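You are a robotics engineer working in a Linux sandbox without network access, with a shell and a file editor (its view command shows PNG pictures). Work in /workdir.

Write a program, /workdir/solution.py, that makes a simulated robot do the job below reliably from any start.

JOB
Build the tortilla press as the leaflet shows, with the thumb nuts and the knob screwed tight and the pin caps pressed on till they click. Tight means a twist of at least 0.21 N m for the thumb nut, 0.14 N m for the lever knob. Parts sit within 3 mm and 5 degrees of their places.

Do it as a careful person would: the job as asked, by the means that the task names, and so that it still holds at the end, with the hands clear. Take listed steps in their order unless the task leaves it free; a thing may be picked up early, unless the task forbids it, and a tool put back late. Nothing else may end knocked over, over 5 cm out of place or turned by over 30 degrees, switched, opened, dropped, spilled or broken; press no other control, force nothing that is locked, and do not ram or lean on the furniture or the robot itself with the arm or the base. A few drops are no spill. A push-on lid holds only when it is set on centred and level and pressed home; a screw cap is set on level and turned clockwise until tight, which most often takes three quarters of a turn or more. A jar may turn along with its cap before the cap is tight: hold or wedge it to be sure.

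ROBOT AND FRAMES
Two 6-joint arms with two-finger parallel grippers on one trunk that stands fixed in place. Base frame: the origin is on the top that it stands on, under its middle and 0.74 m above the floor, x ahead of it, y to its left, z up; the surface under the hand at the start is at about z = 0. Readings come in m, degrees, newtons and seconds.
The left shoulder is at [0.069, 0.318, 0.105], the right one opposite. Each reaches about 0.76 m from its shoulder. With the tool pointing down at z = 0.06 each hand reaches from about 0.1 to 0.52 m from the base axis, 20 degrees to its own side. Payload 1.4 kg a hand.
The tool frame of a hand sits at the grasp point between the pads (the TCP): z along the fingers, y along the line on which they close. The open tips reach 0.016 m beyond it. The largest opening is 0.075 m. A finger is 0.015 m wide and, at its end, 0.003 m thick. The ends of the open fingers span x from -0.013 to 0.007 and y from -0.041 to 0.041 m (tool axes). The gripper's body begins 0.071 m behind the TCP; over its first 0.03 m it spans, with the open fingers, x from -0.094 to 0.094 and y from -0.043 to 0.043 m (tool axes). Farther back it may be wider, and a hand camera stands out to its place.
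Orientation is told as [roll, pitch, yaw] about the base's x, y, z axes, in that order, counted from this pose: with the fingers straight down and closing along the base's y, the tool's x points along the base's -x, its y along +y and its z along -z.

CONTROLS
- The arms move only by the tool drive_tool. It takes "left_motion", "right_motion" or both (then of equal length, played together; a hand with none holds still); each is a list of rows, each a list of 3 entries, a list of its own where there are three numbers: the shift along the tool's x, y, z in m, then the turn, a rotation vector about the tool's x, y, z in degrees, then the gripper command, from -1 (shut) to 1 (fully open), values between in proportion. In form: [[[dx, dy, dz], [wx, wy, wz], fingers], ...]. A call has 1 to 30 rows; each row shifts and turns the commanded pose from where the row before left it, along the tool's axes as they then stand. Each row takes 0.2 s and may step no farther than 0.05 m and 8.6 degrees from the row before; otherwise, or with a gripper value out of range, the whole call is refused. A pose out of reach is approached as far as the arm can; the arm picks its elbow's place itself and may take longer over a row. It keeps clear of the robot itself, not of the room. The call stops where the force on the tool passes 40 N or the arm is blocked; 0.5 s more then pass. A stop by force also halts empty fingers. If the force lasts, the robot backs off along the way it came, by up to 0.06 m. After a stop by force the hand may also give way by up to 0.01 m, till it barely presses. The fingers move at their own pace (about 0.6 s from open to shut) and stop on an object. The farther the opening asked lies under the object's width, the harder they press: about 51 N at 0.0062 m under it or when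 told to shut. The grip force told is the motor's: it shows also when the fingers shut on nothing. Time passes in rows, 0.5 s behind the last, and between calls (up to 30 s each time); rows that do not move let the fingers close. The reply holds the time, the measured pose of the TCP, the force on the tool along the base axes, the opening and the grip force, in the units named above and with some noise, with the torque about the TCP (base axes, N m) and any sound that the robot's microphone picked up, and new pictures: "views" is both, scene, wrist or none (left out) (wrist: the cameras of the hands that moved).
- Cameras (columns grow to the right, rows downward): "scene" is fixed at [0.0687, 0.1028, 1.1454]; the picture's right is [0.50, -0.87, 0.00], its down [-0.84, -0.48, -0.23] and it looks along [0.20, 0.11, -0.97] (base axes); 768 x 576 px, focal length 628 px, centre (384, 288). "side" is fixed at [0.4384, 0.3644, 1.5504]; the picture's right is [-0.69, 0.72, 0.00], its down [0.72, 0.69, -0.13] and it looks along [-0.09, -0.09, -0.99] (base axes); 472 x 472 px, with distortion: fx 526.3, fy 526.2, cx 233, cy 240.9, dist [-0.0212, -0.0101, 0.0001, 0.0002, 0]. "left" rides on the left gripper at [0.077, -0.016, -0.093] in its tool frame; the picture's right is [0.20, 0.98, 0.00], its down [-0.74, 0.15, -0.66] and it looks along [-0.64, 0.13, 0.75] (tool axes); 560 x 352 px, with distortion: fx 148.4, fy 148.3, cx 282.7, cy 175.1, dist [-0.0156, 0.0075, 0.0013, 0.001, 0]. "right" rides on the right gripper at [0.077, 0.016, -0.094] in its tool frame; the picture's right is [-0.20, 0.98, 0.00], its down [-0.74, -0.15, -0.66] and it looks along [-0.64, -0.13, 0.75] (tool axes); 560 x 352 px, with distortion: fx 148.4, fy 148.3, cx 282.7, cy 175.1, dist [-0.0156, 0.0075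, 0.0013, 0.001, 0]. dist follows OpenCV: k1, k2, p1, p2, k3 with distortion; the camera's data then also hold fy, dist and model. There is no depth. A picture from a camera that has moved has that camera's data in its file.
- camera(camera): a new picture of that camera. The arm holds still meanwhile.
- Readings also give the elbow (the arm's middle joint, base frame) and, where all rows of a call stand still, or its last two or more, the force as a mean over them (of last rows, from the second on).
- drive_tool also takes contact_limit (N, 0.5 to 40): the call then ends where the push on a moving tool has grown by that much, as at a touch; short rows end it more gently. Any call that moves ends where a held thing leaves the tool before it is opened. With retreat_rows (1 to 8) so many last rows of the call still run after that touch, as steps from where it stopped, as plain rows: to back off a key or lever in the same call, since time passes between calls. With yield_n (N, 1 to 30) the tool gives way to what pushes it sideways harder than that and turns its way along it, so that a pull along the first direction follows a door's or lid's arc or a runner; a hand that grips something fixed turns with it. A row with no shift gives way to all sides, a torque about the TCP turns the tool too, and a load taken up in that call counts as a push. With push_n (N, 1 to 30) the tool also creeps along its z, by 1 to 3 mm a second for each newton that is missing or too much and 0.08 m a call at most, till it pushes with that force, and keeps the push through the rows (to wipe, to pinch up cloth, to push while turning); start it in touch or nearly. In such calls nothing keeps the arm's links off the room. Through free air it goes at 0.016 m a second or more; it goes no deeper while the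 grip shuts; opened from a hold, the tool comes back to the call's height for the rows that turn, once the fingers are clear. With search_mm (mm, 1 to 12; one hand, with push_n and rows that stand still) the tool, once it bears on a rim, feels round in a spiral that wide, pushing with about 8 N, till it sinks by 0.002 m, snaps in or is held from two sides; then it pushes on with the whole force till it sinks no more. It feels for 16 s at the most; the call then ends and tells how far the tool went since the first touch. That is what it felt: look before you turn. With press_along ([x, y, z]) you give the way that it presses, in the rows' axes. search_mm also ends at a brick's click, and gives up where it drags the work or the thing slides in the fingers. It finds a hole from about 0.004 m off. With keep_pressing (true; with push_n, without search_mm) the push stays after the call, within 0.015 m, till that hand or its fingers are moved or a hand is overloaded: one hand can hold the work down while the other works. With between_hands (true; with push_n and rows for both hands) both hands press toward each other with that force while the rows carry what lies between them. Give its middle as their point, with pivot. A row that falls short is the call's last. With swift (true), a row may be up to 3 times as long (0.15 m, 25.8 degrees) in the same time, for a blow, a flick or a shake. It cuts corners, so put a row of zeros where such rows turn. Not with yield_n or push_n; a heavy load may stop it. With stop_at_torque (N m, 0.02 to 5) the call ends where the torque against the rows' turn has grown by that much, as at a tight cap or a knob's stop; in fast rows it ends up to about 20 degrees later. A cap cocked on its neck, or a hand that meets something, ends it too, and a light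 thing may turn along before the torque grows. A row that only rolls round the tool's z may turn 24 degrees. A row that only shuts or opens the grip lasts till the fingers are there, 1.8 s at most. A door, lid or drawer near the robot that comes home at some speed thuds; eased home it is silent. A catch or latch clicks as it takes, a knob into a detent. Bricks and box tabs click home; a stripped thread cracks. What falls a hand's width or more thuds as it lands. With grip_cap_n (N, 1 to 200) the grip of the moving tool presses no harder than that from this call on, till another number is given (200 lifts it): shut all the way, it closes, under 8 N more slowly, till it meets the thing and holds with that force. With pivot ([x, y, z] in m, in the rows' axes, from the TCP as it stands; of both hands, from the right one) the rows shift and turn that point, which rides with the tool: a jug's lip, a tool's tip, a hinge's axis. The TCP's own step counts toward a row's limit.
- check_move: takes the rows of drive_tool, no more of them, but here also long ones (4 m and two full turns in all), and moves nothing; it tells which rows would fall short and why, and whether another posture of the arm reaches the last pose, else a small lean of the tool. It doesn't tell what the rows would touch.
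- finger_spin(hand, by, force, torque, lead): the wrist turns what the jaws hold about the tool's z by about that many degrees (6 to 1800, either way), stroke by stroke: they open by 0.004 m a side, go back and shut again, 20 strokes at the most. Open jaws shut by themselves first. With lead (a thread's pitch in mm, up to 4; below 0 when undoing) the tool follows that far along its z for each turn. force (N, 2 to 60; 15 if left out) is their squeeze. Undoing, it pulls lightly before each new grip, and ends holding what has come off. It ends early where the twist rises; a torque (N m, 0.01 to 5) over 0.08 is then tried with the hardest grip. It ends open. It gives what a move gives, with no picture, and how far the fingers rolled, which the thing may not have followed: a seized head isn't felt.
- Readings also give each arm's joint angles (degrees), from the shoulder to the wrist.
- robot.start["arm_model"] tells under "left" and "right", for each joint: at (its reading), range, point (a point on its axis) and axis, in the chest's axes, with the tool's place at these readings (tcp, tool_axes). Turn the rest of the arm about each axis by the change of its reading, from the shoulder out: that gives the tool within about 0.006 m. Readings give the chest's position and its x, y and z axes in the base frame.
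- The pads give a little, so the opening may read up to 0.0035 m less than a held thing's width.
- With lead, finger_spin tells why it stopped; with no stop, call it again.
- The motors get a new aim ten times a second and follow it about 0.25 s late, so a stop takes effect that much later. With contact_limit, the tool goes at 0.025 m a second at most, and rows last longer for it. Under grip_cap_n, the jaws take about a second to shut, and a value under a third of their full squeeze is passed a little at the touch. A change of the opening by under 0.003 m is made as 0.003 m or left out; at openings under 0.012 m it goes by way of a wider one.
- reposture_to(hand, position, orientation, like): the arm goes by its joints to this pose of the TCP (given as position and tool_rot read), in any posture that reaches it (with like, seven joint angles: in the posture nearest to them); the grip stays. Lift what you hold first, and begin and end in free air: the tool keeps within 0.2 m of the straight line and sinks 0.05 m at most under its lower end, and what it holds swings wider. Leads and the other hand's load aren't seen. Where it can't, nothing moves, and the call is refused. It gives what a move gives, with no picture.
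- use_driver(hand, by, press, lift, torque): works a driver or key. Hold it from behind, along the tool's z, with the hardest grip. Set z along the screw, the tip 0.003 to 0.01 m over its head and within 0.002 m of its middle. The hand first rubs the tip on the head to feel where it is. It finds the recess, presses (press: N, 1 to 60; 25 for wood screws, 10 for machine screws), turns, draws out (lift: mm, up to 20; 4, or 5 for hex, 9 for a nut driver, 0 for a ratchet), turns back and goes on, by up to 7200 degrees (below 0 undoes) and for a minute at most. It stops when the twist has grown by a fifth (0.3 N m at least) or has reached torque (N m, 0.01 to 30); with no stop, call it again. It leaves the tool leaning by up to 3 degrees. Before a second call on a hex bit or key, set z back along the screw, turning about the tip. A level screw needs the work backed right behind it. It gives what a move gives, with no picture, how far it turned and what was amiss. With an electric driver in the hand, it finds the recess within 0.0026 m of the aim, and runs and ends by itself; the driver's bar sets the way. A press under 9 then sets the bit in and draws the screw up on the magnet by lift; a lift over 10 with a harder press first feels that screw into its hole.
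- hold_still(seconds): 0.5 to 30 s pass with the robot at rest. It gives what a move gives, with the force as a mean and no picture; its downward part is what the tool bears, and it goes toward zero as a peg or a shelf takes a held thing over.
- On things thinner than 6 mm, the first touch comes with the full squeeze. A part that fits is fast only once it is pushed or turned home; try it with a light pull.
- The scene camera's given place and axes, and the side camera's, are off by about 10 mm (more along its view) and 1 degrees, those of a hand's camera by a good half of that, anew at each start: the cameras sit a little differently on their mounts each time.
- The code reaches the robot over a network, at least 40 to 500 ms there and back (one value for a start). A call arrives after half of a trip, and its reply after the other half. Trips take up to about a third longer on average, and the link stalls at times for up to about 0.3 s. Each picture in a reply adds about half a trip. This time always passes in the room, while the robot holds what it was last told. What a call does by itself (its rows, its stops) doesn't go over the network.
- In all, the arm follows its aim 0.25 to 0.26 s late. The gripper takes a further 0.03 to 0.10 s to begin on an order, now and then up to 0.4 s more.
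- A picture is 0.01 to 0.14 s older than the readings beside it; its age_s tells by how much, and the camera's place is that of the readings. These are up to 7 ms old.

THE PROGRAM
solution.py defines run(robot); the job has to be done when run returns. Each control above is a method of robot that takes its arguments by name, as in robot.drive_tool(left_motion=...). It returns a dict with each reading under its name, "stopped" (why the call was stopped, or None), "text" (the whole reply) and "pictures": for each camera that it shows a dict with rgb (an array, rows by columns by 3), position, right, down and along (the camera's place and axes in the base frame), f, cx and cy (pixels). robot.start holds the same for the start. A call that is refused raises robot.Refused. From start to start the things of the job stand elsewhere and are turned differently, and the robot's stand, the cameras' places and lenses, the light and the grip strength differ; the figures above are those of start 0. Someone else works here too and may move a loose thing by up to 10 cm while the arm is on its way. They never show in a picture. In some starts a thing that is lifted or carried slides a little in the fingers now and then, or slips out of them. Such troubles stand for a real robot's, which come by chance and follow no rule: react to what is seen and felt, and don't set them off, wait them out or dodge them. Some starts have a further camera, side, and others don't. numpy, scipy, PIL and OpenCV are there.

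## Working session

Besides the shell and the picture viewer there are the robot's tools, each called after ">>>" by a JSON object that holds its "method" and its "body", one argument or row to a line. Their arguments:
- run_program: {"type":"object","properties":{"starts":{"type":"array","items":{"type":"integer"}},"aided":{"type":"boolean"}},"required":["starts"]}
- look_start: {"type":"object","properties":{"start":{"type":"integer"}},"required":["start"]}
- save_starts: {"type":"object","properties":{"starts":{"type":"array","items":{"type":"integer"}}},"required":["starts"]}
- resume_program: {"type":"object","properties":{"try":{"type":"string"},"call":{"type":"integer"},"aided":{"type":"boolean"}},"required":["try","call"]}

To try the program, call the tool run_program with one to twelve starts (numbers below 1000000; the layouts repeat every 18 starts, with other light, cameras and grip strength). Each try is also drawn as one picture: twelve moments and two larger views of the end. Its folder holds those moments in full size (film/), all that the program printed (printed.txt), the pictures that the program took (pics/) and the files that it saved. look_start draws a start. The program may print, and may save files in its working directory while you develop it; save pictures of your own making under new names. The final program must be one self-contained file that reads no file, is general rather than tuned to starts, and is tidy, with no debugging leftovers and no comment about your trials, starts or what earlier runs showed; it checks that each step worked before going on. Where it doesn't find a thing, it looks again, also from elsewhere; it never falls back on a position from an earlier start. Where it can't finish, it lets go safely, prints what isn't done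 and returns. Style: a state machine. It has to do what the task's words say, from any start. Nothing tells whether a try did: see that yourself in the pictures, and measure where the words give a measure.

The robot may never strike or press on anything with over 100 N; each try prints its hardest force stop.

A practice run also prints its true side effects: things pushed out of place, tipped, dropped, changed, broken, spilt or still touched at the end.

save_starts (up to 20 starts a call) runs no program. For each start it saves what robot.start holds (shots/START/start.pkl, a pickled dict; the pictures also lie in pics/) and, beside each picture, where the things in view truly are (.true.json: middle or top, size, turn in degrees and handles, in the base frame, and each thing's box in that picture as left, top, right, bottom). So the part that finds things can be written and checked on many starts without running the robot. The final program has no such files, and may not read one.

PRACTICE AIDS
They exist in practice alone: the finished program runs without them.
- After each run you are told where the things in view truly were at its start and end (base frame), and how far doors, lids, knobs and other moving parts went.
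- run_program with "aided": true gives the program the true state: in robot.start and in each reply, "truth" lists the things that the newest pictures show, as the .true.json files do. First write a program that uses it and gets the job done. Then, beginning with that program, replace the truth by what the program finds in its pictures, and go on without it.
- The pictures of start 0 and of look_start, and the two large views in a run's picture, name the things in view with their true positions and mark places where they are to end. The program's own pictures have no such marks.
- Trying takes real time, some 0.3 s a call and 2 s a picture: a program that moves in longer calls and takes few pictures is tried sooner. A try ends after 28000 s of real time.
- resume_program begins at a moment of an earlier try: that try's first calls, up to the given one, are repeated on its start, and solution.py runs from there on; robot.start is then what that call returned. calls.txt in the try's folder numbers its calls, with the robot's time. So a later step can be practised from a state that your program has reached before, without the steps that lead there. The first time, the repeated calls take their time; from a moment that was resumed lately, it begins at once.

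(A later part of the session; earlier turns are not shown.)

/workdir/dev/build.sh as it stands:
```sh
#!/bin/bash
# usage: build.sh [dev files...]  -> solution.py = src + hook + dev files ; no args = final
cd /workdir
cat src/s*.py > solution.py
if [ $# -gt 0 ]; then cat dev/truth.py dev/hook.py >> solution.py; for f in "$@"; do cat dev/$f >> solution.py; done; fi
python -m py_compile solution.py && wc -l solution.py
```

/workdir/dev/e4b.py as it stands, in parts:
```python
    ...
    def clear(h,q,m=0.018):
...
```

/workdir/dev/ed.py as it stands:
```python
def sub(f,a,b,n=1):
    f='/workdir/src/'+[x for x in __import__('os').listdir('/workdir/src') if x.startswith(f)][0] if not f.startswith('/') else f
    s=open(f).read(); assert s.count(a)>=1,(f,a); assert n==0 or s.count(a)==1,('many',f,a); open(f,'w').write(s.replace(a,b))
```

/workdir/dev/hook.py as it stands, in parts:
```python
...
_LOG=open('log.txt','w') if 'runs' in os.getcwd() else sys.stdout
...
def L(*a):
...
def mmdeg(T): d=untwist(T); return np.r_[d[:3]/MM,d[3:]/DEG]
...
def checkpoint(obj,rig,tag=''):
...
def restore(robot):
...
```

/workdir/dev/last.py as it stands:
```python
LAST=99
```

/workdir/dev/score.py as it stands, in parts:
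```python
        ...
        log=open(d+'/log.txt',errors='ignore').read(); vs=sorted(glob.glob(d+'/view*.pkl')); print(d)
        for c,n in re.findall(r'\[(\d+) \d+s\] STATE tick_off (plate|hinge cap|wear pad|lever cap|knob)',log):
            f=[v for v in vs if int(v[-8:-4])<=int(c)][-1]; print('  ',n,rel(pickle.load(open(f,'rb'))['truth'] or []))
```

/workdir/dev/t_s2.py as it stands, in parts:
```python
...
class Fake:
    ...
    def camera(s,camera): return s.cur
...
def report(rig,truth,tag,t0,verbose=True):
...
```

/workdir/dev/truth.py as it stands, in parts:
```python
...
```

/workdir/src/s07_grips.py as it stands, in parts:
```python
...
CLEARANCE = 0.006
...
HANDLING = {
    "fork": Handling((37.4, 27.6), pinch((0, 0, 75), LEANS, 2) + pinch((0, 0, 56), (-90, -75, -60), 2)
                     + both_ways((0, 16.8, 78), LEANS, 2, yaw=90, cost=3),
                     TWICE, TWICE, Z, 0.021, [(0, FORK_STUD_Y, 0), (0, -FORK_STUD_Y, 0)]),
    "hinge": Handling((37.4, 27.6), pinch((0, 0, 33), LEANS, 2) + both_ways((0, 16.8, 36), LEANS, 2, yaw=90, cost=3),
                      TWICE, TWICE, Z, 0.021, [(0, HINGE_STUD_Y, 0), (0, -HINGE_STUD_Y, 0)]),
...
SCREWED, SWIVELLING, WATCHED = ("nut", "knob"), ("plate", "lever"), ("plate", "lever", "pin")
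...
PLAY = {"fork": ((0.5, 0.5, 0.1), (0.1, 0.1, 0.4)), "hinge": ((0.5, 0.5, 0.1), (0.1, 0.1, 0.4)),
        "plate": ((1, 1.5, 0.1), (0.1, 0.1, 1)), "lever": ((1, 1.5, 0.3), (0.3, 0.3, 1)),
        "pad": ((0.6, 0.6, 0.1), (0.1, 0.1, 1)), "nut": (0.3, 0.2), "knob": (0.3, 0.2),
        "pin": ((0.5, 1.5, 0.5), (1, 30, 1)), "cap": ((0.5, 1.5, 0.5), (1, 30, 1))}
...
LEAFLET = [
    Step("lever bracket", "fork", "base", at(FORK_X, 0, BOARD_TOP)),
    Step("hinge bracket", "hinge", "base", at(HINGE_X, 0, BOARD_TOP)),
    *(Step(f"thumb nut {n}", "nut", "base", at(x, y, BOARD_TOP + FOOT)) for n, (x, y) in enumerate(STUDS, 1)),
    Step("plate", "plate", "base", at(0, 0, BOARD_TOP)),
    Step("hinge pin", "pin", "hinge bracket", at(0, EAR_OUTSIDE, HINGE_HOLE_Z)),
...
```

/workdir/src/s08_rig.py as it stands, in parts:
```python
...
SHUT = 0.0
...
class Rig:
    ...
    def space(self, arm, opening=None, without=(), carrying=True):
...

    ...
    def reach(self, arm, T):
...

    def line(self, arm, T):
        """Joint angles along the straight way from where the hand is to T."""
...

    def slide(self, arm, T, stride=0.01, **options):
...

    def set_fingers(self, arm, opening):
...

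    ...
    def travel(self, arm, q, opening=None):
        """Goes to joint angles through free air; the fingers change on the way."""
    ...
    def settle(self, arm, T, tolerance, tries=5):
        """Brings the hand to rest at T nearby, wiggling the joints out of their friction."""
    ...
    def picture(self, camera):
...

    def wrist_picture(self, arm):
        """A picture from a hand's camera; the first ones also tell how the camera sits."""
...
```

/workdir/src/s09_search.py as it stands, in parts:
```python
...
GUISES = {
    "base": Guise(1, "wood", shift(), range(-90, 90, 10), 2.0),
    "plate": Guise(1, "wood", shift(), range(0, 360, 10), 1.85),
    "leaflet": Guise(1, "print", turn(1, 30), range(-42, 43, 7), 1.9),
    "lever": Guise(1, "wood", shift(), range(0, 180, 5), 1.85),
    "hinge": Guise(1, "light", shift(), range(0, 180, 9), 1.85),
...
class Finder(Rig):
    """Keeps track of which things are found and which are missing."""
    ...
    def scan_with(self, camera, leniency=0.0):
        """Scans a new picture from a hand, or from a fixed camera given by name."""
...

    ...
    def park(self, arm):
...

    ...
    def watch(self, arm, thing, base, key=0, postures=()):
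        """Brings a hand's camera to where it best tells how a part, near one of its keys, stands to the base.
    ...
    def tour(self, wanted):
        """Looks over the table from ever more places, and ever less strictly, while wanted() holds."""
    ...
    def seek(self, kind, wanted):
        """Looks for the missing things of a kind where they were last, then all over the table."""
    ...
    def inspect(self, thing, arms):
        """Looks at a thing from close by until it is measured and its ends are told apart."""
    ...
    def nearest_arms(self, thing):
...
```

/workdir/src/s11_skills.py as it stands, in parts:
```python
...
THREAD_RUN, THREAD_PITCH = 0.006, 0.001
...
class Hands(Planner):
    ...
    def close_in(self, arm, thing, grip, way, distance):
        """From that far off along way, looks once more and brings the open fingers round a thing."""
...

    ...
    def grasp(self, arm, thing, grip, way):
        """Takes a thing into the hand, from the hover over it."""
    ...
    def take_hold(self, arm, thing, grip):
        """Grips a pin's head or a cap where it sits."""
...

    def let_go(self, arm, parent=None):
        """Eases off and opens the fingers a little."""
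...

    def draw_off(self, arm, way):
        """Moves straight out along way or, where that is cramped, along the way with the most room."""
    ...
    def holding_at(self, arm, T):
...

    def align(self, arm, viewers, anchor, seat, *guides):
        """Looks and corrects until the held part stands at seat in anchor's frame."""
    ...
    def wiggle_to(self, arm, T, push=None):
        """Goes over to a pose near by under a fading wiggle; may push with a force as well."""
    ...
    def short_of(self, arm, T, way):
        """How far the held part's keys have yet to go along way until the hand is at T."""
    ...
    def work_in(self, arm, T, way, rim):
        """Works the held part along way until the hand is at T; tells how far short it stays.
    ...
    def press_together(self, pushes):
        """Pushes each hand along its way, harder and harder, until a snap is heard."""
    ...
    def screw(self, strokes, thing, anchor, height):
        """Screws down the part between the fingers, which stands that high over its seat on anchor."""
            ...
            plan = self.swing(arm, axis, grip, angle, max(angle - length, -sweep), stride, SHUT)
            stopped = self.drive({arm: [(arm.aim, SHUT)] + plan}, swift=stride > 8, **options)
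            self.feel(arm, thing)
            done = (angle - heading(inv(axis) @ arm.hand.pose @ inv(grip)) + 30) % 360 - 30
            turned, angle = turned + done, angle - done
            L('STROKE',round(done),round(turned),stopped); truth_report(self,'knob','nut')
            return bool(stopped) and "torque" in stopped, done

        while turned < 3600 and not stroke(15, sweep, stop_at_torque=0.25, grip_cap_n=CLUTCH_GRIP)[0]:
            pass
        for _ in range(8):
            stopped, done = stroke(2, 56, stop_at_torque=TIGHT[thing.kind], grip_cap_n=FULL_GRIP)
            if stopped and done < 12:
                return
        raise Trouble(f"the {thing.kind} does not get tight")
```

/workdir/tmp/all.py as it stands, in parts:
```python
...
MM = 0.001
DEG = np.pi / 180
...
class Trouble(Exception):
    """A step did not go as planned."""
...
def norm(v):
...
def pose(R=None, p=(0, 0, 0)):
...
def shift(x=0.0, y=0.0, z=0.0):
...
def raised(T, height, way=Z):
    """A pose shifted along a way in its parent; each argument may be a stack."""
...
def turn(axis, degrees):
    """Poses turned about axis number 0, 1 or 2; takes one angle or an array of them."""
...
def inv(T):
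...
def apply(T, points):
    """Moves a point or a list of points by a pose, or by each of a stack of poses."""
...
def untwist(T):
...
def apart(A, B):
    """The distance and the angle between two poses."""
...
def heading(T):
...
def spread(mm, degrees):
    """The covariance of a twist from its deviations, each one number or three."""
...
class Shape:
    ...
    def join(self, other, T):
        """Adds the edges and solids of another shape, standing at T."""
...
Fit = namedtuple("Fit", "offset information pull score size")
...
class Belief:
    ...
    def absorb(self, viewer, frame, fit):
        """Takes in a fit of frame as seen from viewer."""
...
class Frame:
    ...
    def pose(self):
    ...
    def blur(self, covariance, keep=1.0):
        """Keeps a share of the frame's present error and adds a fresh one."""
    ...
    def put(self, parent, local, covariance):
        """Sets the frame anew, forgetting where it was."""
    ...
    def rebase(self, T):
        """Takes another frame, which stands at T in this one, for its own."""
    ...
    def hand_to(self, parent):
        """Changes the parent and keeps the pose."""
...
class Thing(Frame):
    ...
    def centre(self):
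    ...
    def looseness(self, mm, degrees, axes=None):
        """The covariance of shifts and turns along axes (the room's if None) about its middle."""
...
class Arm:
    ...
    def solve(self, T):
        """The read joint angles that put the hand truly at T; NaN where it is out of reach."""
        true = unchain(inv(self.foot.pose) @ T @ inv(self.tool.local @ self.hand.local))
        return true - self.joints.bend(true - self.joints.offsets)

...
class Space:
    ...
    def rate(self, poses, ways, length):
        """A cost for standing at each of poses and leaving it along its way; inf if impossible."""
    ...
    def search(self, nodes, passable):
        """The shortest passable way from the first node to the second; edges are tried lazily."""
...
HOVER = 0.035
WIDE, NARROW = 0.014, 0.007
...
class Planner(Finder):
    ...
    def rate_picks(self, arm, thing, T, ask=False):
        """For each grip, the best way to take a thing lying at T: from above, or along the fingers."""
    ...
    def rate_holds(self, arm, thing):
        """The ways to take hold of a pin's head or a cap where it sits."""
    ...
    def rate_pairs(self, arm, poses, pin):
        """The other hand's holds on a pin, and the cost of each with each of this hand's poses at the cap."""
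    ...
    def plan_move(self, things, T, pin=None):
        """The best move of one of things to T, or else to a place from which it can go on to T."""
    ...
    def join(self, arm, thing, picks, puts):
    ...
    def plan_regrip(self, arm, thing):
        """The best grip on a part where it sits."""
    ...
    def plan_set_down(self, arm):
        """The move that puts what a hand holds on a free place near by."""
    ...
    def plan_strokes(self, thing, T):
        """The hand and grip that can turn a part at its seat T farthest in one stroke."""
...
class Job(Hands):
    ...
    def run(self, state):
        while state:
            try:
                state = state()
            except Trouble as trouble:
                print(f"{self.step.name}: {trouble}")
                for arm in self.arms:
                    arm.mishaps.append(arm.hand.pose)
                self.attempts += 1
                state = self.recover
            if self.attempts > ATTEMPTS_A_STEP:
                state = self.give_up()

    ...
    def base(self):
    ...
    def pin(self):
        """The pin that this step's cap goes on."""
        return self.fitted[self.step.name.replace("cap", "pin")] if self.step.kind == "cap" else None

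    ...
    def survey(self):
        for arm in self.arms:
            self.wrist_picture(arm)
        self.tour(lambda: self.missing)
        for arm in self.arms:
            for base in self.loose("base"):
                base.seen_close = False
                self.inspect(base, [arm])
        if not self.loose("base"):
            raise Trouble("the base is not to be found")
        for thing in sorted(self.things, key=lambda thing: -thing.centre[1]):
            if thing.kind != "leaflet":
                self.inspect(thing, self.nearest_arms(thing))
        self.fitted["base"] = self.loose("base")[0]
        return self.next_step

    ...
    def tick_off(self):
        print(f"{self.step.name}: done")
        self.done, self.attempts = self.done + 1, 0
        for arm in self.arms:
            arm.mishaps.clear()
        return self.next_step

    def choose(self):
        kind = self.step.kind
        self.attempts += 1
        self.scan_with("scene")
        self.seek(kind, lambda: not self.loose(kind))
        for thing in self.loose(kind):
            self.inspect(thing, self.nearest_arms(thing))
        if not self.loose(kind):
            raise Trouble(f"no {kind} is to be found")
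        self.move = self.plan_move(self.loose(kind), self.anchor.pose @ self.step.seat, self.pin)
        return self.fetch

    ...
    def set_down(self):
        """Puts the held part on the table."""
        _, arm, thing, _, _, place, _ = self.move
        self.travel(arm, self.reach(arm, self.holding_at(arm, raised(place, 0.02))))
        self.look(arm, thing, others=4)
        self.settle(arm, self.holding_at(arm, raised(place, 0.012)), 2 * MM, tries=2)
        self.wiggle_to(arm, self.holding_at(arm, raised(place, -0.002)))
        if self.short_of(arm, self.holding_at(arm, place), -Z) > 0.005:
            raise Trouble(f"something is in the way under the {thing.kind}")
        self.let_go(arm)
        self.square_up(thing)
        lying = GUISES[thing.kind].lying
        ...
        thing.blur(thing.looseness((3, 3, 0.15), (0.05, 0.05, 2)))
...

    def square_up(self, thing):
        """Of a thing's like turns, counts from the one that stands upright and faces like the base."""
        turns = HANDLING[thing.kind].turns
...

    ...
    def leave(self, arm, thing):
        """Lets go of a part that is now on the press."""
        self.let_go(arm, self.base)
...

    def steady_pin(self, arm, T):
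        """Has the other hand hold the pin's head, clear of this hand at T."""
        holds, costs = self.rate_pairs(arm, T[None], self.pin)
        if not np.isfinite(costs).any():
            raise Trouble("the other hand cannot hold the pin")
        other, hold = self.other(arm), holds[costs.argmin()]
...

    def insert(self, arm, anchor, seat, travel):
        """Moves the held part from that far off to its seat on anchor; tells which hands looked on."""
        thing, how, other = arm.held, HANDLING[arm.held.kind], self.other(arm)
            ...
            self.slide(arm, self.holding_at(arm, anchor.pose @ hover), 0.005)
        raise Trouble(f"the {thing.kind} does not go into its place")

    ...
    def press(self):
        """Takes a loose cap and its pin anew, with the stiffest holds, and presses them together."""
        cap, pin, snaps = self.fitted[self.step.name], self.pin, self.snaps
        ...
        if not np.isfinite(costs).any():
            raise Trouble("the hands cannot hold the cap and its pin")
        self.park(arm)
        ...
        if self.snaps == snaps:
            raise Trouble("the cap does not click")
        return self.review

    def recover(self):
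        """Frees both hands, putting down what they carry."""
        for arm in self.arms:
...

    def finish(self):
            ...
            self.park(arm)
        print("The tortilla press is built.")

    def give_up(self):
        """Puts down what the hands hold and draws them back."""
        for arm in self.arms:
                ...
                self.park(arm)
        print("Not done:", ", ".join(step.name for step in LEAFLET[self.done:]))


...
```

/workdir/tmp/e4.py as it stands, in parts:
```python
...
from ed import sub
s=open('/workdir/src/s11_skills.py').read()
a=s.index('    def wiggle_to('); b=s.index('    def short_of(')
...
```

```bash
cd /workdir/dev; export OMP_NUM_THREADS=1; cp -r ../src ../tmp/src_035b; python - <<'E'
from ed import sub
import re
s=open('/workdir/src/s11_skills.py').read()
s=re.sub(r" +L\('(WORK|STROKE)'.*\n","",s); open('/workdir/src/s11_skills.py','w').write(s)
E
cat > ../src/s12_job.py <<'E'
# ---------------------------------------------------------------------------------------------
# Fitting the parts to the press
# ---------------------------------------------------------------------------------------------

def thread_of(kind):
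    """How far over its seat a part comes to rest before it is screwed down."""
    return THREAD_RUN if kind in SCREWED else 0.0


def sits(thing, T, above=0.0):
    """Whether a part is believed to be at T, or up to that far before it."""
    how = HANDLING[thing.kind]
    keys = how.keys[:1] if thing.kind in SWIVELLING else how.keys
    misses = apply(inv(T) @ thing.pose, keys) - keys
    along = misses @ how.way
    return along.max() < above + 0.0035 and norm(misses - np.outer(along, how.way)).max() < 0.006


class Fitter(Hands):
    """fitted holds the parts on the press by their step's name, and done counts the finished steps."""

    def __init__(self, robot):
        super().__init__(robot)
        self.base = next(thing for thing in self.missing if thing.kind == "base")
        self.fitted, self.done = {"base": self.base}, 0

    @property
    def step(self):
        return LEAFLET[min(self.done, len(LEAFLET) - 1)]

    @property
    def anchor(self):
        return self.fitted[self.step.anchor]

    @property
    def pin(self):
        """The pin that this step's cap goes on."""
        return self.fitted[self.step.name.replace("cap", "pin")] if self.step.kind == "cap" else None

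    def loose(self, kind):
        return [thing for thing in self.things if thing.kind == kind and thing.parent is None]

    def forget(self, thing):
        """A part that has gone from the press has to be fitted anew; the plate and the lever cannot go."""
        if thing.kind in SWIVELLING and thing in self.fitted.values():
            return thing.hand_to(self.base)
        super().forget(thing)
        for number, step in enumerate(LEAFLET):
            if self.fitted.get(step.name) is thing:
                del self.fitted[step.name]
                self.done = min(self.done, number)
        if thing is self.base:
            raise Trouble("the base is not where it was")

    def nudge(self, mm, *parts):
        """Allows that the base has been pushed, and those of parts that can swing swung, by about that much."""
        self.base.blur(self.base.looseness((mm, mm, 0.01), (0.01, 0.01, mm / 3)))
        for part in parts:
            if part.kind in SWIVELLING:
                pivot = part.pose @ shift(*HANDLING[part.kind].keys[0])
                part.blur(part.looseness((mm / 3, mm / 3, 0.01), (0.01, 0.01, 0.6 * mm), pivot))

    def seat_near(self, T):
        """Of the like seats of this step's part on its anchor, the one that is turned most as T."""
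        seats = self.step.seat @ HANDLING[self.step.kind].seat_turns
        return min(seats, key=lambda seat: apart(self.anchor.pose @ seat, T)[1])

    def square_up(self, thing):
        """Of a thing's like turns, counts from the one that stands upright and faces like the base."""
        turns = HANDLING[thing.kind].turns
        poses = inv(self.base.pose) @ thing.pose @ turns
        thing.rebase(turns[(2 * poses[:, 2, 2] + poses[:, 0, 0]).argmax()])

    def insert(self, arm, anchor, seat, travel):
        """Moves the held part from that far off to its seat on anchor; tells which hands looked on."""
        thing, how, other = arm.held, HANDLING[arm.held.kind], self.other(arm)
        hover, rest = raised(seat, travel, how.way), raised(seat, thread_of(thing.kind))
        guides, viewers = [self.base], [arm]
        if thing.kind == "cap":
            guides, viewers = [self.base, self.pin], [other, arm]
        for attempt in range(3):
            if thing.kind in WATCHED or (attempt and thing.kind != "cap"):
                postures = self.line(arm, self.holding_at(arm, anchor.pose @ rest))
                if self.watch(other, thing, self.base, postures=postures):
                    viewers = [other, arm]
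            self.nudge(1, anchor)
            self.align(arm, viewers, anchor, hover, *guides)
            short = self.work_in(arm, self.holding_at(arm, anchor.pose @ rest), -anchor.pose[:3, :3] @ how.way,
                                 travel - CLEARANCE - thread_of(thing.kind))
            for viewer in viewers:
                self.look(viewer, thing, self.base)
            droop = 0.0035 * (thing.kind in SWIVELLING)
            if short < 0.0035 + droop and sits(thing, anchor.pose @ rest, droop):
                return viewers
            self.slide(arm, self.holding_at(arm, anchor.pose @ hover), 0.005)
        raise Trouble(f"the {thing.kind} does not go into its place")

    def leave(self, arm, anchor):
        """Lets go of a part that is now on the press."""
        thing = arm.held
        self.let_go(arm, anchor if anchor.kind in SWIVELLING else self.base)
        self.square_up(thing)
        self.nudge(0.3)
        thing.blur(thing.looseness(0.7, 0.5))
        self.draw_off(arm, Z if HANDLING[thing.kind].way is Z else -arm.hand.pose[:3, 2])

    def take_again(self, thing, anchor, seat, travel):
        """Grips a part that is on the press and moves it to seat; tells which hands looked on."""
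        _, arm, _, grip, way, *_ = self.plan_regrip(thing)
        self.park(self.other(arm))
        self.travel(arm, self.reach(arm, raised(thing.pose @ grip, HOVER, way)), HANDLING[thing.kind].width + WIDE)
        self.look(arm, thing, self.base)
        self.grasp(arm, thing, grip, way)
        viewers = self.insert(arm, anchor, seat, travel)
        self.leave(arm, anchor)
        return viewers

    def check_seat(self, viewers, height):
        """Looks whether this step's part sits that high over its seat; if so, believes its fit."""
        thing, anchor = self.fitted[self.step.name], self.anchor
        for viewer in viewers:
            self.look(viewer, thing, thing.parent, self.base)
        place = anchor.pose @ raised(self.seat_near(thing.pose), height)
        if sits(thing, place):
            offset, information = untwist(inv(thing.pose) @ place), np.linalg.inv(spread(*PLAY[thing.kind]))
            self.belief.absorb(anchor, thing, Fit(offset, information, information @ offset, 1, 1))

    def steady_pin(self, arm, T):
        """Has the other hand hold the pin's head, clear of this hand at T."""
        holds, costs = self.rate_pairs(arm, T[None], self.pin)
        if not np.isfinite(costs).any():
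            raise Trouble("the other hand cannot hold the pin")
        other, hold = self.other(arm), holds[costs.argmin()]
        if not np.isfinite(self.space(other, without=[self.pin]).rate(hold, -hold[:3, 2], HOVER)):
            self.park(arm)
        self.take_hold(other, self.pin, inv(self.pin.pose) @ hold)

    def press_cap(self, arm):
        """Presses the cap in one hand and its pin in the other together; the other then lets go."""
        other, way = self.other(arm), self.anchor.pose[:3, 1]
        self.press_together({arm: way, other: -way})
        self.nudge(2)
        self.let_go(other)
        self.draw_off(other, -other.hand.pose[:3, 2])


# ---------------------------------------------------------------------------------------------
# The job as a state machine: each state returns the next one
# ---------------------------------------------------------------------------------------------

ATTEMPTS_A_STEP = 20
STRAIGHT, STRAIGHT_ENOUGH = 0.0012, 0.0025


class Job(Fitter):
    def __init__(self, robot):
        super().__init__(robot)
        self.attempts, self.tight, self.move = 0, False, None

    def run(self, state):
        while state:
            try:
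                state = state()
            except (Trouble, np.linalg.LinAlgError) as trouble:
                print(f"{self.step.name}: {trouble}")
                for arm in self.arms:
                    arm.mishaps.append(arm.hand.pose)
                self.attempts += 1
                state = self.recover
            if self.attempts > ATTEMPTS_A_STEP:
                state = self.give_up()

    def survey(self):
        """Finds the parts and measures them from close by."""
        for arm in self.arms:
            self.wrist_picture(arm)
        self.tour(lambda: self.missing)
        for arm in self.arms:
            self.base.seen_close = False
            self.inspect(self.base, [arm])
        if self.base in self.missing:
            raise Trouble("the base is not to be found")
        for thing in sorted(self.things, key=lambda thing: -thing.centre[1]):
            if thing.kind != "leaflet" and thing.parent is None:
                self.inspect(thing, self.nearest_arms(thing))
        return self.next_step

    def next_step(self):
        """Picks the state that takes the present step further."""
        if self.done == len(LEAFLET):
            return self.finish
        if self.base in self.missing:
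            return self.survey
        thing = self.fitted.get(self.step.name)
        if thing is None:
            return self.choose
        if thing.kind == "cap":
            return self.review if self.snaps else self.press
        if self.tight:
            return self.review if thing.kind == "knob" else self.tick_off
        if not sits(thing, self.anchor.pose @ self.seat_near(thing.pose), thread_of(thing.kind)):
            return self.refit
        return self.tighten if thing.kind in SCREWED else self.tick_off

    def tick_off(self):
        print(f"{self.step.name}: done")
        self.done += 1
        self.attempts, self.snaps, self.tight = 0, 0, False
        for arm in self.arms:
            arm.mishaps.clear()
        return self.next_step

    def choose(self):
        """Looks for this step's part and plans its move."""
        kind = self.step.kind
        self.attempts += 1
        self.scan_with("scene")
        self.seek(kind, lambda: not self.loose(kind))
        for thing in self.loose(kind):
            self.inspect(thing, self.nearest_arms(thing))
        if not self.loose(kind):
            raise Trouble(f"no {kind} is to be found")
        self.move = self.plan_move(self.loose(kind), self.anchor.pose @ self.step.seat, self.pin)
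        return self.fetch

    def fetch(self):
        """Picks the part up, unless it or its neighbours turn out to lie elsewhere."""
        _, arm, thing, grip, way, *_ = self.move
        opening, expected, missing = HANDLING[thing.kind].width + WIDE, thing.pose, len(self.missing)
        self.park(self.other(arm))
        self.travel(arm, self.reach(arm, raised(thing.pose @ grip, HOVER, way)), opening)
        if not self.look(arm, thing, others=5):
            arm.mishaps.append(thing.pose @ grip)
            if thing in self.things:
                self.forget(thing)
        if len(self.missing) > missing:
            self.scan_with(arm)
            return self.choose
        distance, angle = apart(expected, thing.pose)
        room = self.space(arm, opening, [thing]).rate(thing.pose @ grip, way, HOVER)
        if distance > 0.008 or angle > 6 or not np.isfinite(room):
            return self.choose
        self.grasp(arm, thing, grip, way)
        self.draw_off(arm, way)
        self.look(arm, thing)
        return self.set_down if self.move.is_relay else self.fit

    def set_down(self):
        """Puts the held part on the table."""
        _, arm, thing, _, _, place, _ = self.move
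        self.travel(arm, self.reach(arm, self.holding_at(arm, raised(place, 0.02))))
        self.look(arm, thing, others=4)
        self.settle(arm, self.holding_at(arm, raised(place, 0.012)), 2 * MM, tries=2)
        self.wiggle_to(arm, self.holding_at(arm, raised(place, -0.002)))
        if self.short_of(arm, self.holding_at(arm, place), -Z) > 0.005:
            raise Trouble(f"something is in the way under the {thing.kind}")
        self.let_go(arm)
        self.square_up(thing)
        lying = GUISES[thing.kind].lying
        thing.put(None, shift(*thing.pose[:2, 3]) @ turn(2, heading(thing.pose)) @ lying, spread(0.01, 0.01))
        thing.blur(thing.looseness((3, 3, 0.15), (0.05, 0.05, 2)))
        self.draw_off(arm, Z)
        self.look(arm, thing)
        return self.next_step

    def fit(self):
        """Brings the held part to its seat; a cap is pressed on at once."""
        _, arm, thing, _, _, place, _ = self.move
        how, anchor, seat = HANDLING[thing.kind], self.anchor, self.seat_near(place)
        if self.pin:
            self.steady_pin(arm, self.holding_at(arm, anchor.pose @ seat))
        self.travel(arm, self.reach(arm, self.holding_at(arm, anchor.pose @ raised(seat, how.travel, how.way))))
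        viewers = self.insert(arm, anchor, seat, how.travel)
        self.fitted[self.step.name] = thing
        if self.pin:
            self.press_cap(arm)
        self.leave(arm, anchor)
        self.check_seat(viewers, thread_of(thing.kind))
        return self.next_step

    def refit(self):
        """Takes a part again that has not stayed in its place."""
        thing = self.fitted[self.step.name]
        self.attempts += 1
        viewers = self.take_again(thing, self.anchor, self.seat_near(thing.pose), HANDLING[thing.kind].travel)
        self.check_seat(viewers, thread_of(thing.kind))
        return self.next_step

    def tighten(self):
        """Screws down a nut or the knob that stands on its thread."""
        thing, anchor = self.fitted[self.step.name], self.anchor
        height = np.clip((inv(anchor.pose @ self.step.seat) @ thing.pose)[2, 3], 0, THREAD_RUN)
        strokes = self.plan_strokes(thing, anchor.pose @ self.step.seat)
        strokes = strokes._replace(axis=inv(anchor.pose) @ strokes.axis)
        arm = strokes.arm
        grip = inv(thing.pose) @ anchor.pose @ raised(strokes.axis, height) @ strokes.grip
        self.park(self.other(arm))
        self.travel(arm, self.reach(arm, raised(thing.pose @ grip, 0.02)), HANDLING[thing.kind].width + WIDE)
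        self.look(arm, thing, self.base)
        self.close_in(arm, thing, grip, Z, 0.02)
        self.screw(strokes, thing, anchor, height)
        self.tight = True
        self.let_go(arm)
        thing.local = thing.local @ shift(z=-height)
        thing.blur(thing.looseness((0.3, 0.3, 3), 0.3))
        self.nudge(2, anchor)
        self.draw_off(arm, Z)
        self.check_seat([arm], 0)
        if not sits(thing, anchor.pose @ self.seat_near(thing.pose)):
            self.tight = False
            raise Trouble(f"the {thing.kind} has jammed over its seat")
        return self.next_step

    def press(self):
        """Takes a loose cap and its pin anew, with the stiffest holds, and presses them together."""
        cap = self.fitted[self.step.name]
        arm = min(self.arms, key=lambda arm: arm.side * self.anchor.pose[1, 1])
        poses, costs = self.rate_holds(arm, cap)
        costs = costs + self.rate_pairs(arm, poses, self.pin)[1].min(0, initial=np.inf)
        if not np.isfinite(costs).any():
            raise Trouble("the hands cannot hold the cap and its pin")
        self.park(arm)
        self.steady_pin(arm, poses[costs.argmin()])
        self.take_hold(arm, cap, inv(cap.pose) @ poses[costs.argmin()])
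        self.press_cap(arm)
        self.let_go(arm)
        self.draw_off(arm, -arm.hand.pose[:3, 2])
        if not self.snaps:
            raise Trouble("the cap does not click")
        return self.next_step

    def review(self):
        """Sets the plate or the lever straight if this step has swung it about its pin."""
        step = [step for step in LEAFLET[:self.done] if step.kind in SWIVELLING][-1]
        thing, (pivot, end) = self.fitted[step.name], HANDLING[step.kind].keys
        self.nudge(2.5, thing)
        seen = False
        for arm in self.arms:
            self.watch(arm, thing, self.base, key=1)
            seen |= self.look(arm, thing, self.base)
        if not seen:
            raise Trouble(f"the {thing.kind} is not to be seen")
        seat = inv(self.base.pose) @ thing.pose
        aside = apply(inv(step.seat) @ seat, end)[1]
        if abs(aside) < min(STRAIGHT * (1 + self.attempts / 8), STRAIGHT_ENOUGH):
            return self.tick_off
        self.attempts += 2
        swing = shift(*pivot) @ turn(2, aside / (pivot - end)[0] / DEG) @ shift(*-pivot)
        self.take_again(thing, self.base, seat @ swing, 0.002)
        return self.review

    def recover(self):
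        """Frees both hands, putting down what they carry."""
        for arm in self.arms:
            if arm.opening == SHUT and arm.held in (None, *self.fitted.values()):
                self.let_go(arm, self.anchor if arm.held and arm.held.kind in ("pad", "knob") else self.base)
                self.draw_off(arm, -arm.hand.pose[:3, 2])
        for arm in self.arms:
            if arm.held:
                self.set_fingers(arm, SHUT)
                self.scan_with("scene")
                self.move = self.plan_set_down(arm)
                return self.set_down
        return self.next_step

    def finish(self):
        for arm in self.arms:
            self.park(arm)
        print("The tortilla press is built.")

    def give_up(self):
        """Puts down what the hands hold and draws them back."""
        for arm in self.arms:
            with suppress(Trouble):
                if arm.held not in (None, *self.fitted.values()):
                    self.move = self.plan_set_down(arm)
                    self.set_down()
            with suppress(Trouble):
                if arm.opening == SHUT:
                    self.let_go(arm)
                    self.draw_off(arm, Z)
                self.park(arm)
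        print("Not done:", ", ".join(step.name for step in LEAFLET[self.done:]) or "drawing the hands back")


def run(robot):
    job = Job(robot)
    job.run(job.survey)
E
python - <<'E'
from ed import sub
sub('s10','''    def plan_regrip(self, arm, thing):
        """The best grip on a part where it sits."""
        picks = self.rate_picks(arm, thing, thing.pose)
        return self.join(arm, thing, picks, picks)
''','''    def plan_regrip(self, thing):
        """The best grip on a part where it sits."""
        picks = {arm: self.rate_picks(arm, thing, thing.pose) for arm in self.arms}
        move = min((self.join(arm, thing, picks[arm], picks[arm]) for arm in self.arms), key=lambda move: move.cost)
        if move.cost > 100:
            raise Trouble(f"no hand can take the {thing.kind} again")
        return move
''')
E
cat > x16.py <<'E'
# whole job with checkpoints at each tick_off / survey end
def _wrap(name):
    f=getattr(Job,name)
    def g(self):
        L('STATE',name,self.step.name); t0=time.process_time()
        try: r=f(self)
        except Trouble as e: L('TROUBLE',e); raise
        if name=='choose': m=self.move; L('MOVE',m.arm.name,round(m.cost,2),'relay' if m.is_relay else '',m.thing.centre/MM,'way',m.way,'grip',mmdeg(m.grip).round(0),f'{time.process_time()-t0:.1f}s')
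        if name in('tick_off','survey','set_down','tighten') or (name=='fit' and self.step.kind in SCREWED+('cap',)): checkpoint(self,self,f'{name} done={self.done}')
        if name=='finish': self.picture('scene'); [self.picture(a.name) for a in self.arms]
        if name=='tick_off' and self.done>=LAST: return None
        return r
    setattr(Job,name,g)
for _n in 'survey tick_off choose fetch set_down fit refit tighten press review recover finish give_up'.split(): _wrap(_n)
def _after(cls,name,report):
    f=getattr(cls,name)
    def g(self,*a,**k):
        t0=time.process_time(); r=f(self,*a,**k); report(self,r,time.process_time()-t0,*a,**k); return r
    setattr(cls,name,g)
_after(Finder,'watch',lambda s,r,t,arm,*a,**k:L('WATCH',arm.name,r,(inv(s.base.pose)@arm.camera.pose)[:3,3]/MM,f'{t:.1f}s'))
_after(Hands,'short_of',lambda s,r,t,arm,T,way:L('WORK',round(r/MM,1),mmdeg(inv(T@arm.held.local)@arm.held.pose)))
_after(Hands,'work_in',lambda s,r,t,*a:L('SHORT',round(r/MM,1)))
_after(Hands,'screw',lambda s,r,t,st,*a:L('SCREWED',st.arm.name,st.sweep,round(st.cost,2)))
_after(Fitter,'take_again',lambda s,r,t,thing,*a:L('RETAKEN',thing.kind))
_sits=sits
def sits(thing,T,above=0.0):
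    r=_sits(thing,T,above); k=HANDLING[thing.kind].keys; who=sys._getframe(1).f_code.co_name
    if who in('insert','check_seat') or not r: L('SITS',who,r,round(norm(apply(inv(T)@thing.pose,k)-k).max()/MM,1),mmdeg(inv(T)@thing.pose))
    return r
_look=Finder.look
def look(self,arm,*w,**k):
    r=_look(self,arm,*w,**k)
    if sys._getframe(1).f_code.co_name=='review':
        st=[s for s in LEAFLET if s.kind==w[0].kind][0]; L('ASIDE',arm.name,r,apply(inv(self.base.pose@st.seat)@w[0].pose,HANDLING[st.kind].keys)[:,1]/MM)
    return r
Finder.look=look
def run(robot):
    job=restore(robot)
    if job is None: job=Job(robot); state=job.survey
    else:
        if 'base' not in vars(job):
            job.base=job.fitted['base']; job.snaps=0; job.tight=False
            for n,a in(('wear pad','plate'),('knob','lever')):
                if n in job.fitted: job.fitted[n].hand_to(job.fitted[a])
        job.attempts=0; state=job.next_step
        if job.done==len(LEAFLET): job.done-=1; job.tight=True
    try: job.run(state)
    except Exception:
        import traceback; traceback.print_exc(file=_LOG); _LOG.flush(); raise
E
cat > sum.sh <<'E'
#!/bin/bash
# sum.sh RUN [start] : one-screen digest of a run's logs
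for d in /workdir/runs/$1_start${2:-*}; do echo "== $(basename $d) $(tail -1 $d/log.txt | cut -d' ' -f1,2)"
python3 - $d/log.txt <<'P'
import sys,re
o=''; work=0; strokes=0
for l in open(sys.argv[1],errors='ignore'):
    if not l.startswith('['): o+='\n'+l.rstrip()[:150]; continue
    c=l.split()[0][1:]; b=l.split('] ',1)[-1].strip(); w=b.split() or ['']
    if w[0]=='MOVE': o+=f' {c}:{w[1][0].upper()}{float(w[2]):.1f}'+('~' if 'relay' in b else ''); work=0
    elif w[0]=='WORK': work+=1
    elif w[0]=='SHORT': o+=f' s{w[1]}'+(f'x{work}' if work>4 else ''); work=0
    elif w[0]=='SITS': o+=('/' if w[1]=='insert' else ' L')+w[3]+('' if w[2]=='True' else '!')
    elif w[0]=='SCREWED': o+=f' T{w[2]}x{strokes}'; strokes=0
    elif w[0]=='ASIDE': o+=' a'+b.replace(']','').split()[-1]+('' if w[2]=='True' else '?')
    elif w[0]=='RETAKEN': o+=' RETAKEN'
    elif b.startswith('STATE tick'): o+=' ['+b[15:].replace('thumb ','').replace(' bracket','B')+']'
    elif w[0]=='STATE': o+=' '+w[1].upper() if w[1] in('recover','press','give_up','finish','refit') else ''
    elif w[0] in('TROUBLE','FORGET'): o+=f'\n  {c} {b[:110]}\n   '
    elif 'stop_at_torque' in b and ('stopped in' not in b or 'torque' in b.split('stopped in')[1]) and 'out of reach' not in b: strokes+=1
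    elif 'heard' in b: o+=' ('+re.search(r'heard: [^|]*',b)[0][7:].strip()+')'
    elif w[0]!='ASK' and (m:=re.search(r'(stopped in|(left|right) hand out of reach).*',b)): o+=f'\n  {c} '+m[0][:110].replace('approached as far as the arm can','')+'\n   '
print(o.replace('\n   \n','\n'))
P
done
E
./build.sh last.py x16.py; grep -a CHECKPOINT ../runs/035_start42/log.txt | tail -6 | tr '\n' ' '
```

```text
2899 solution.py
[601 1462s] CHECKPOINT tick_off done=10 [652 1578s] CHECKPOINT tick_off done=11 [685 1651s] CHECKPOINT tick_off done=12 [730 1750s] CHECKPOINT tick_off done=13 [760 1825s] CHECKPOINT fit done=13 [809 1962s] CHECKPOINT tick_off done=14 
```

```bash
cd /workdir; wc -l src/*; ls runs | tail -12
```

```text
   136 src/s01_math.py
   298 src/s02_shapes.py
   231 src/s03_vision.py
   129 src/s04_belief.py
   214 src/s05_arm.py
   175 src/s06_space.py
   126 src/s07_grips.py
   251 src/s08_rig.py
   405 src/s09_search.py
   200 src/s10_plan.py
   187 src/s11_skills.py
   388 src/s12_job.py
  2740 total
033_start4
033_start6
034_start13
035_start36
035_start37
035_start38
035_start39
035_start40
035_start41
035_start42
035_start43
035_start44
```

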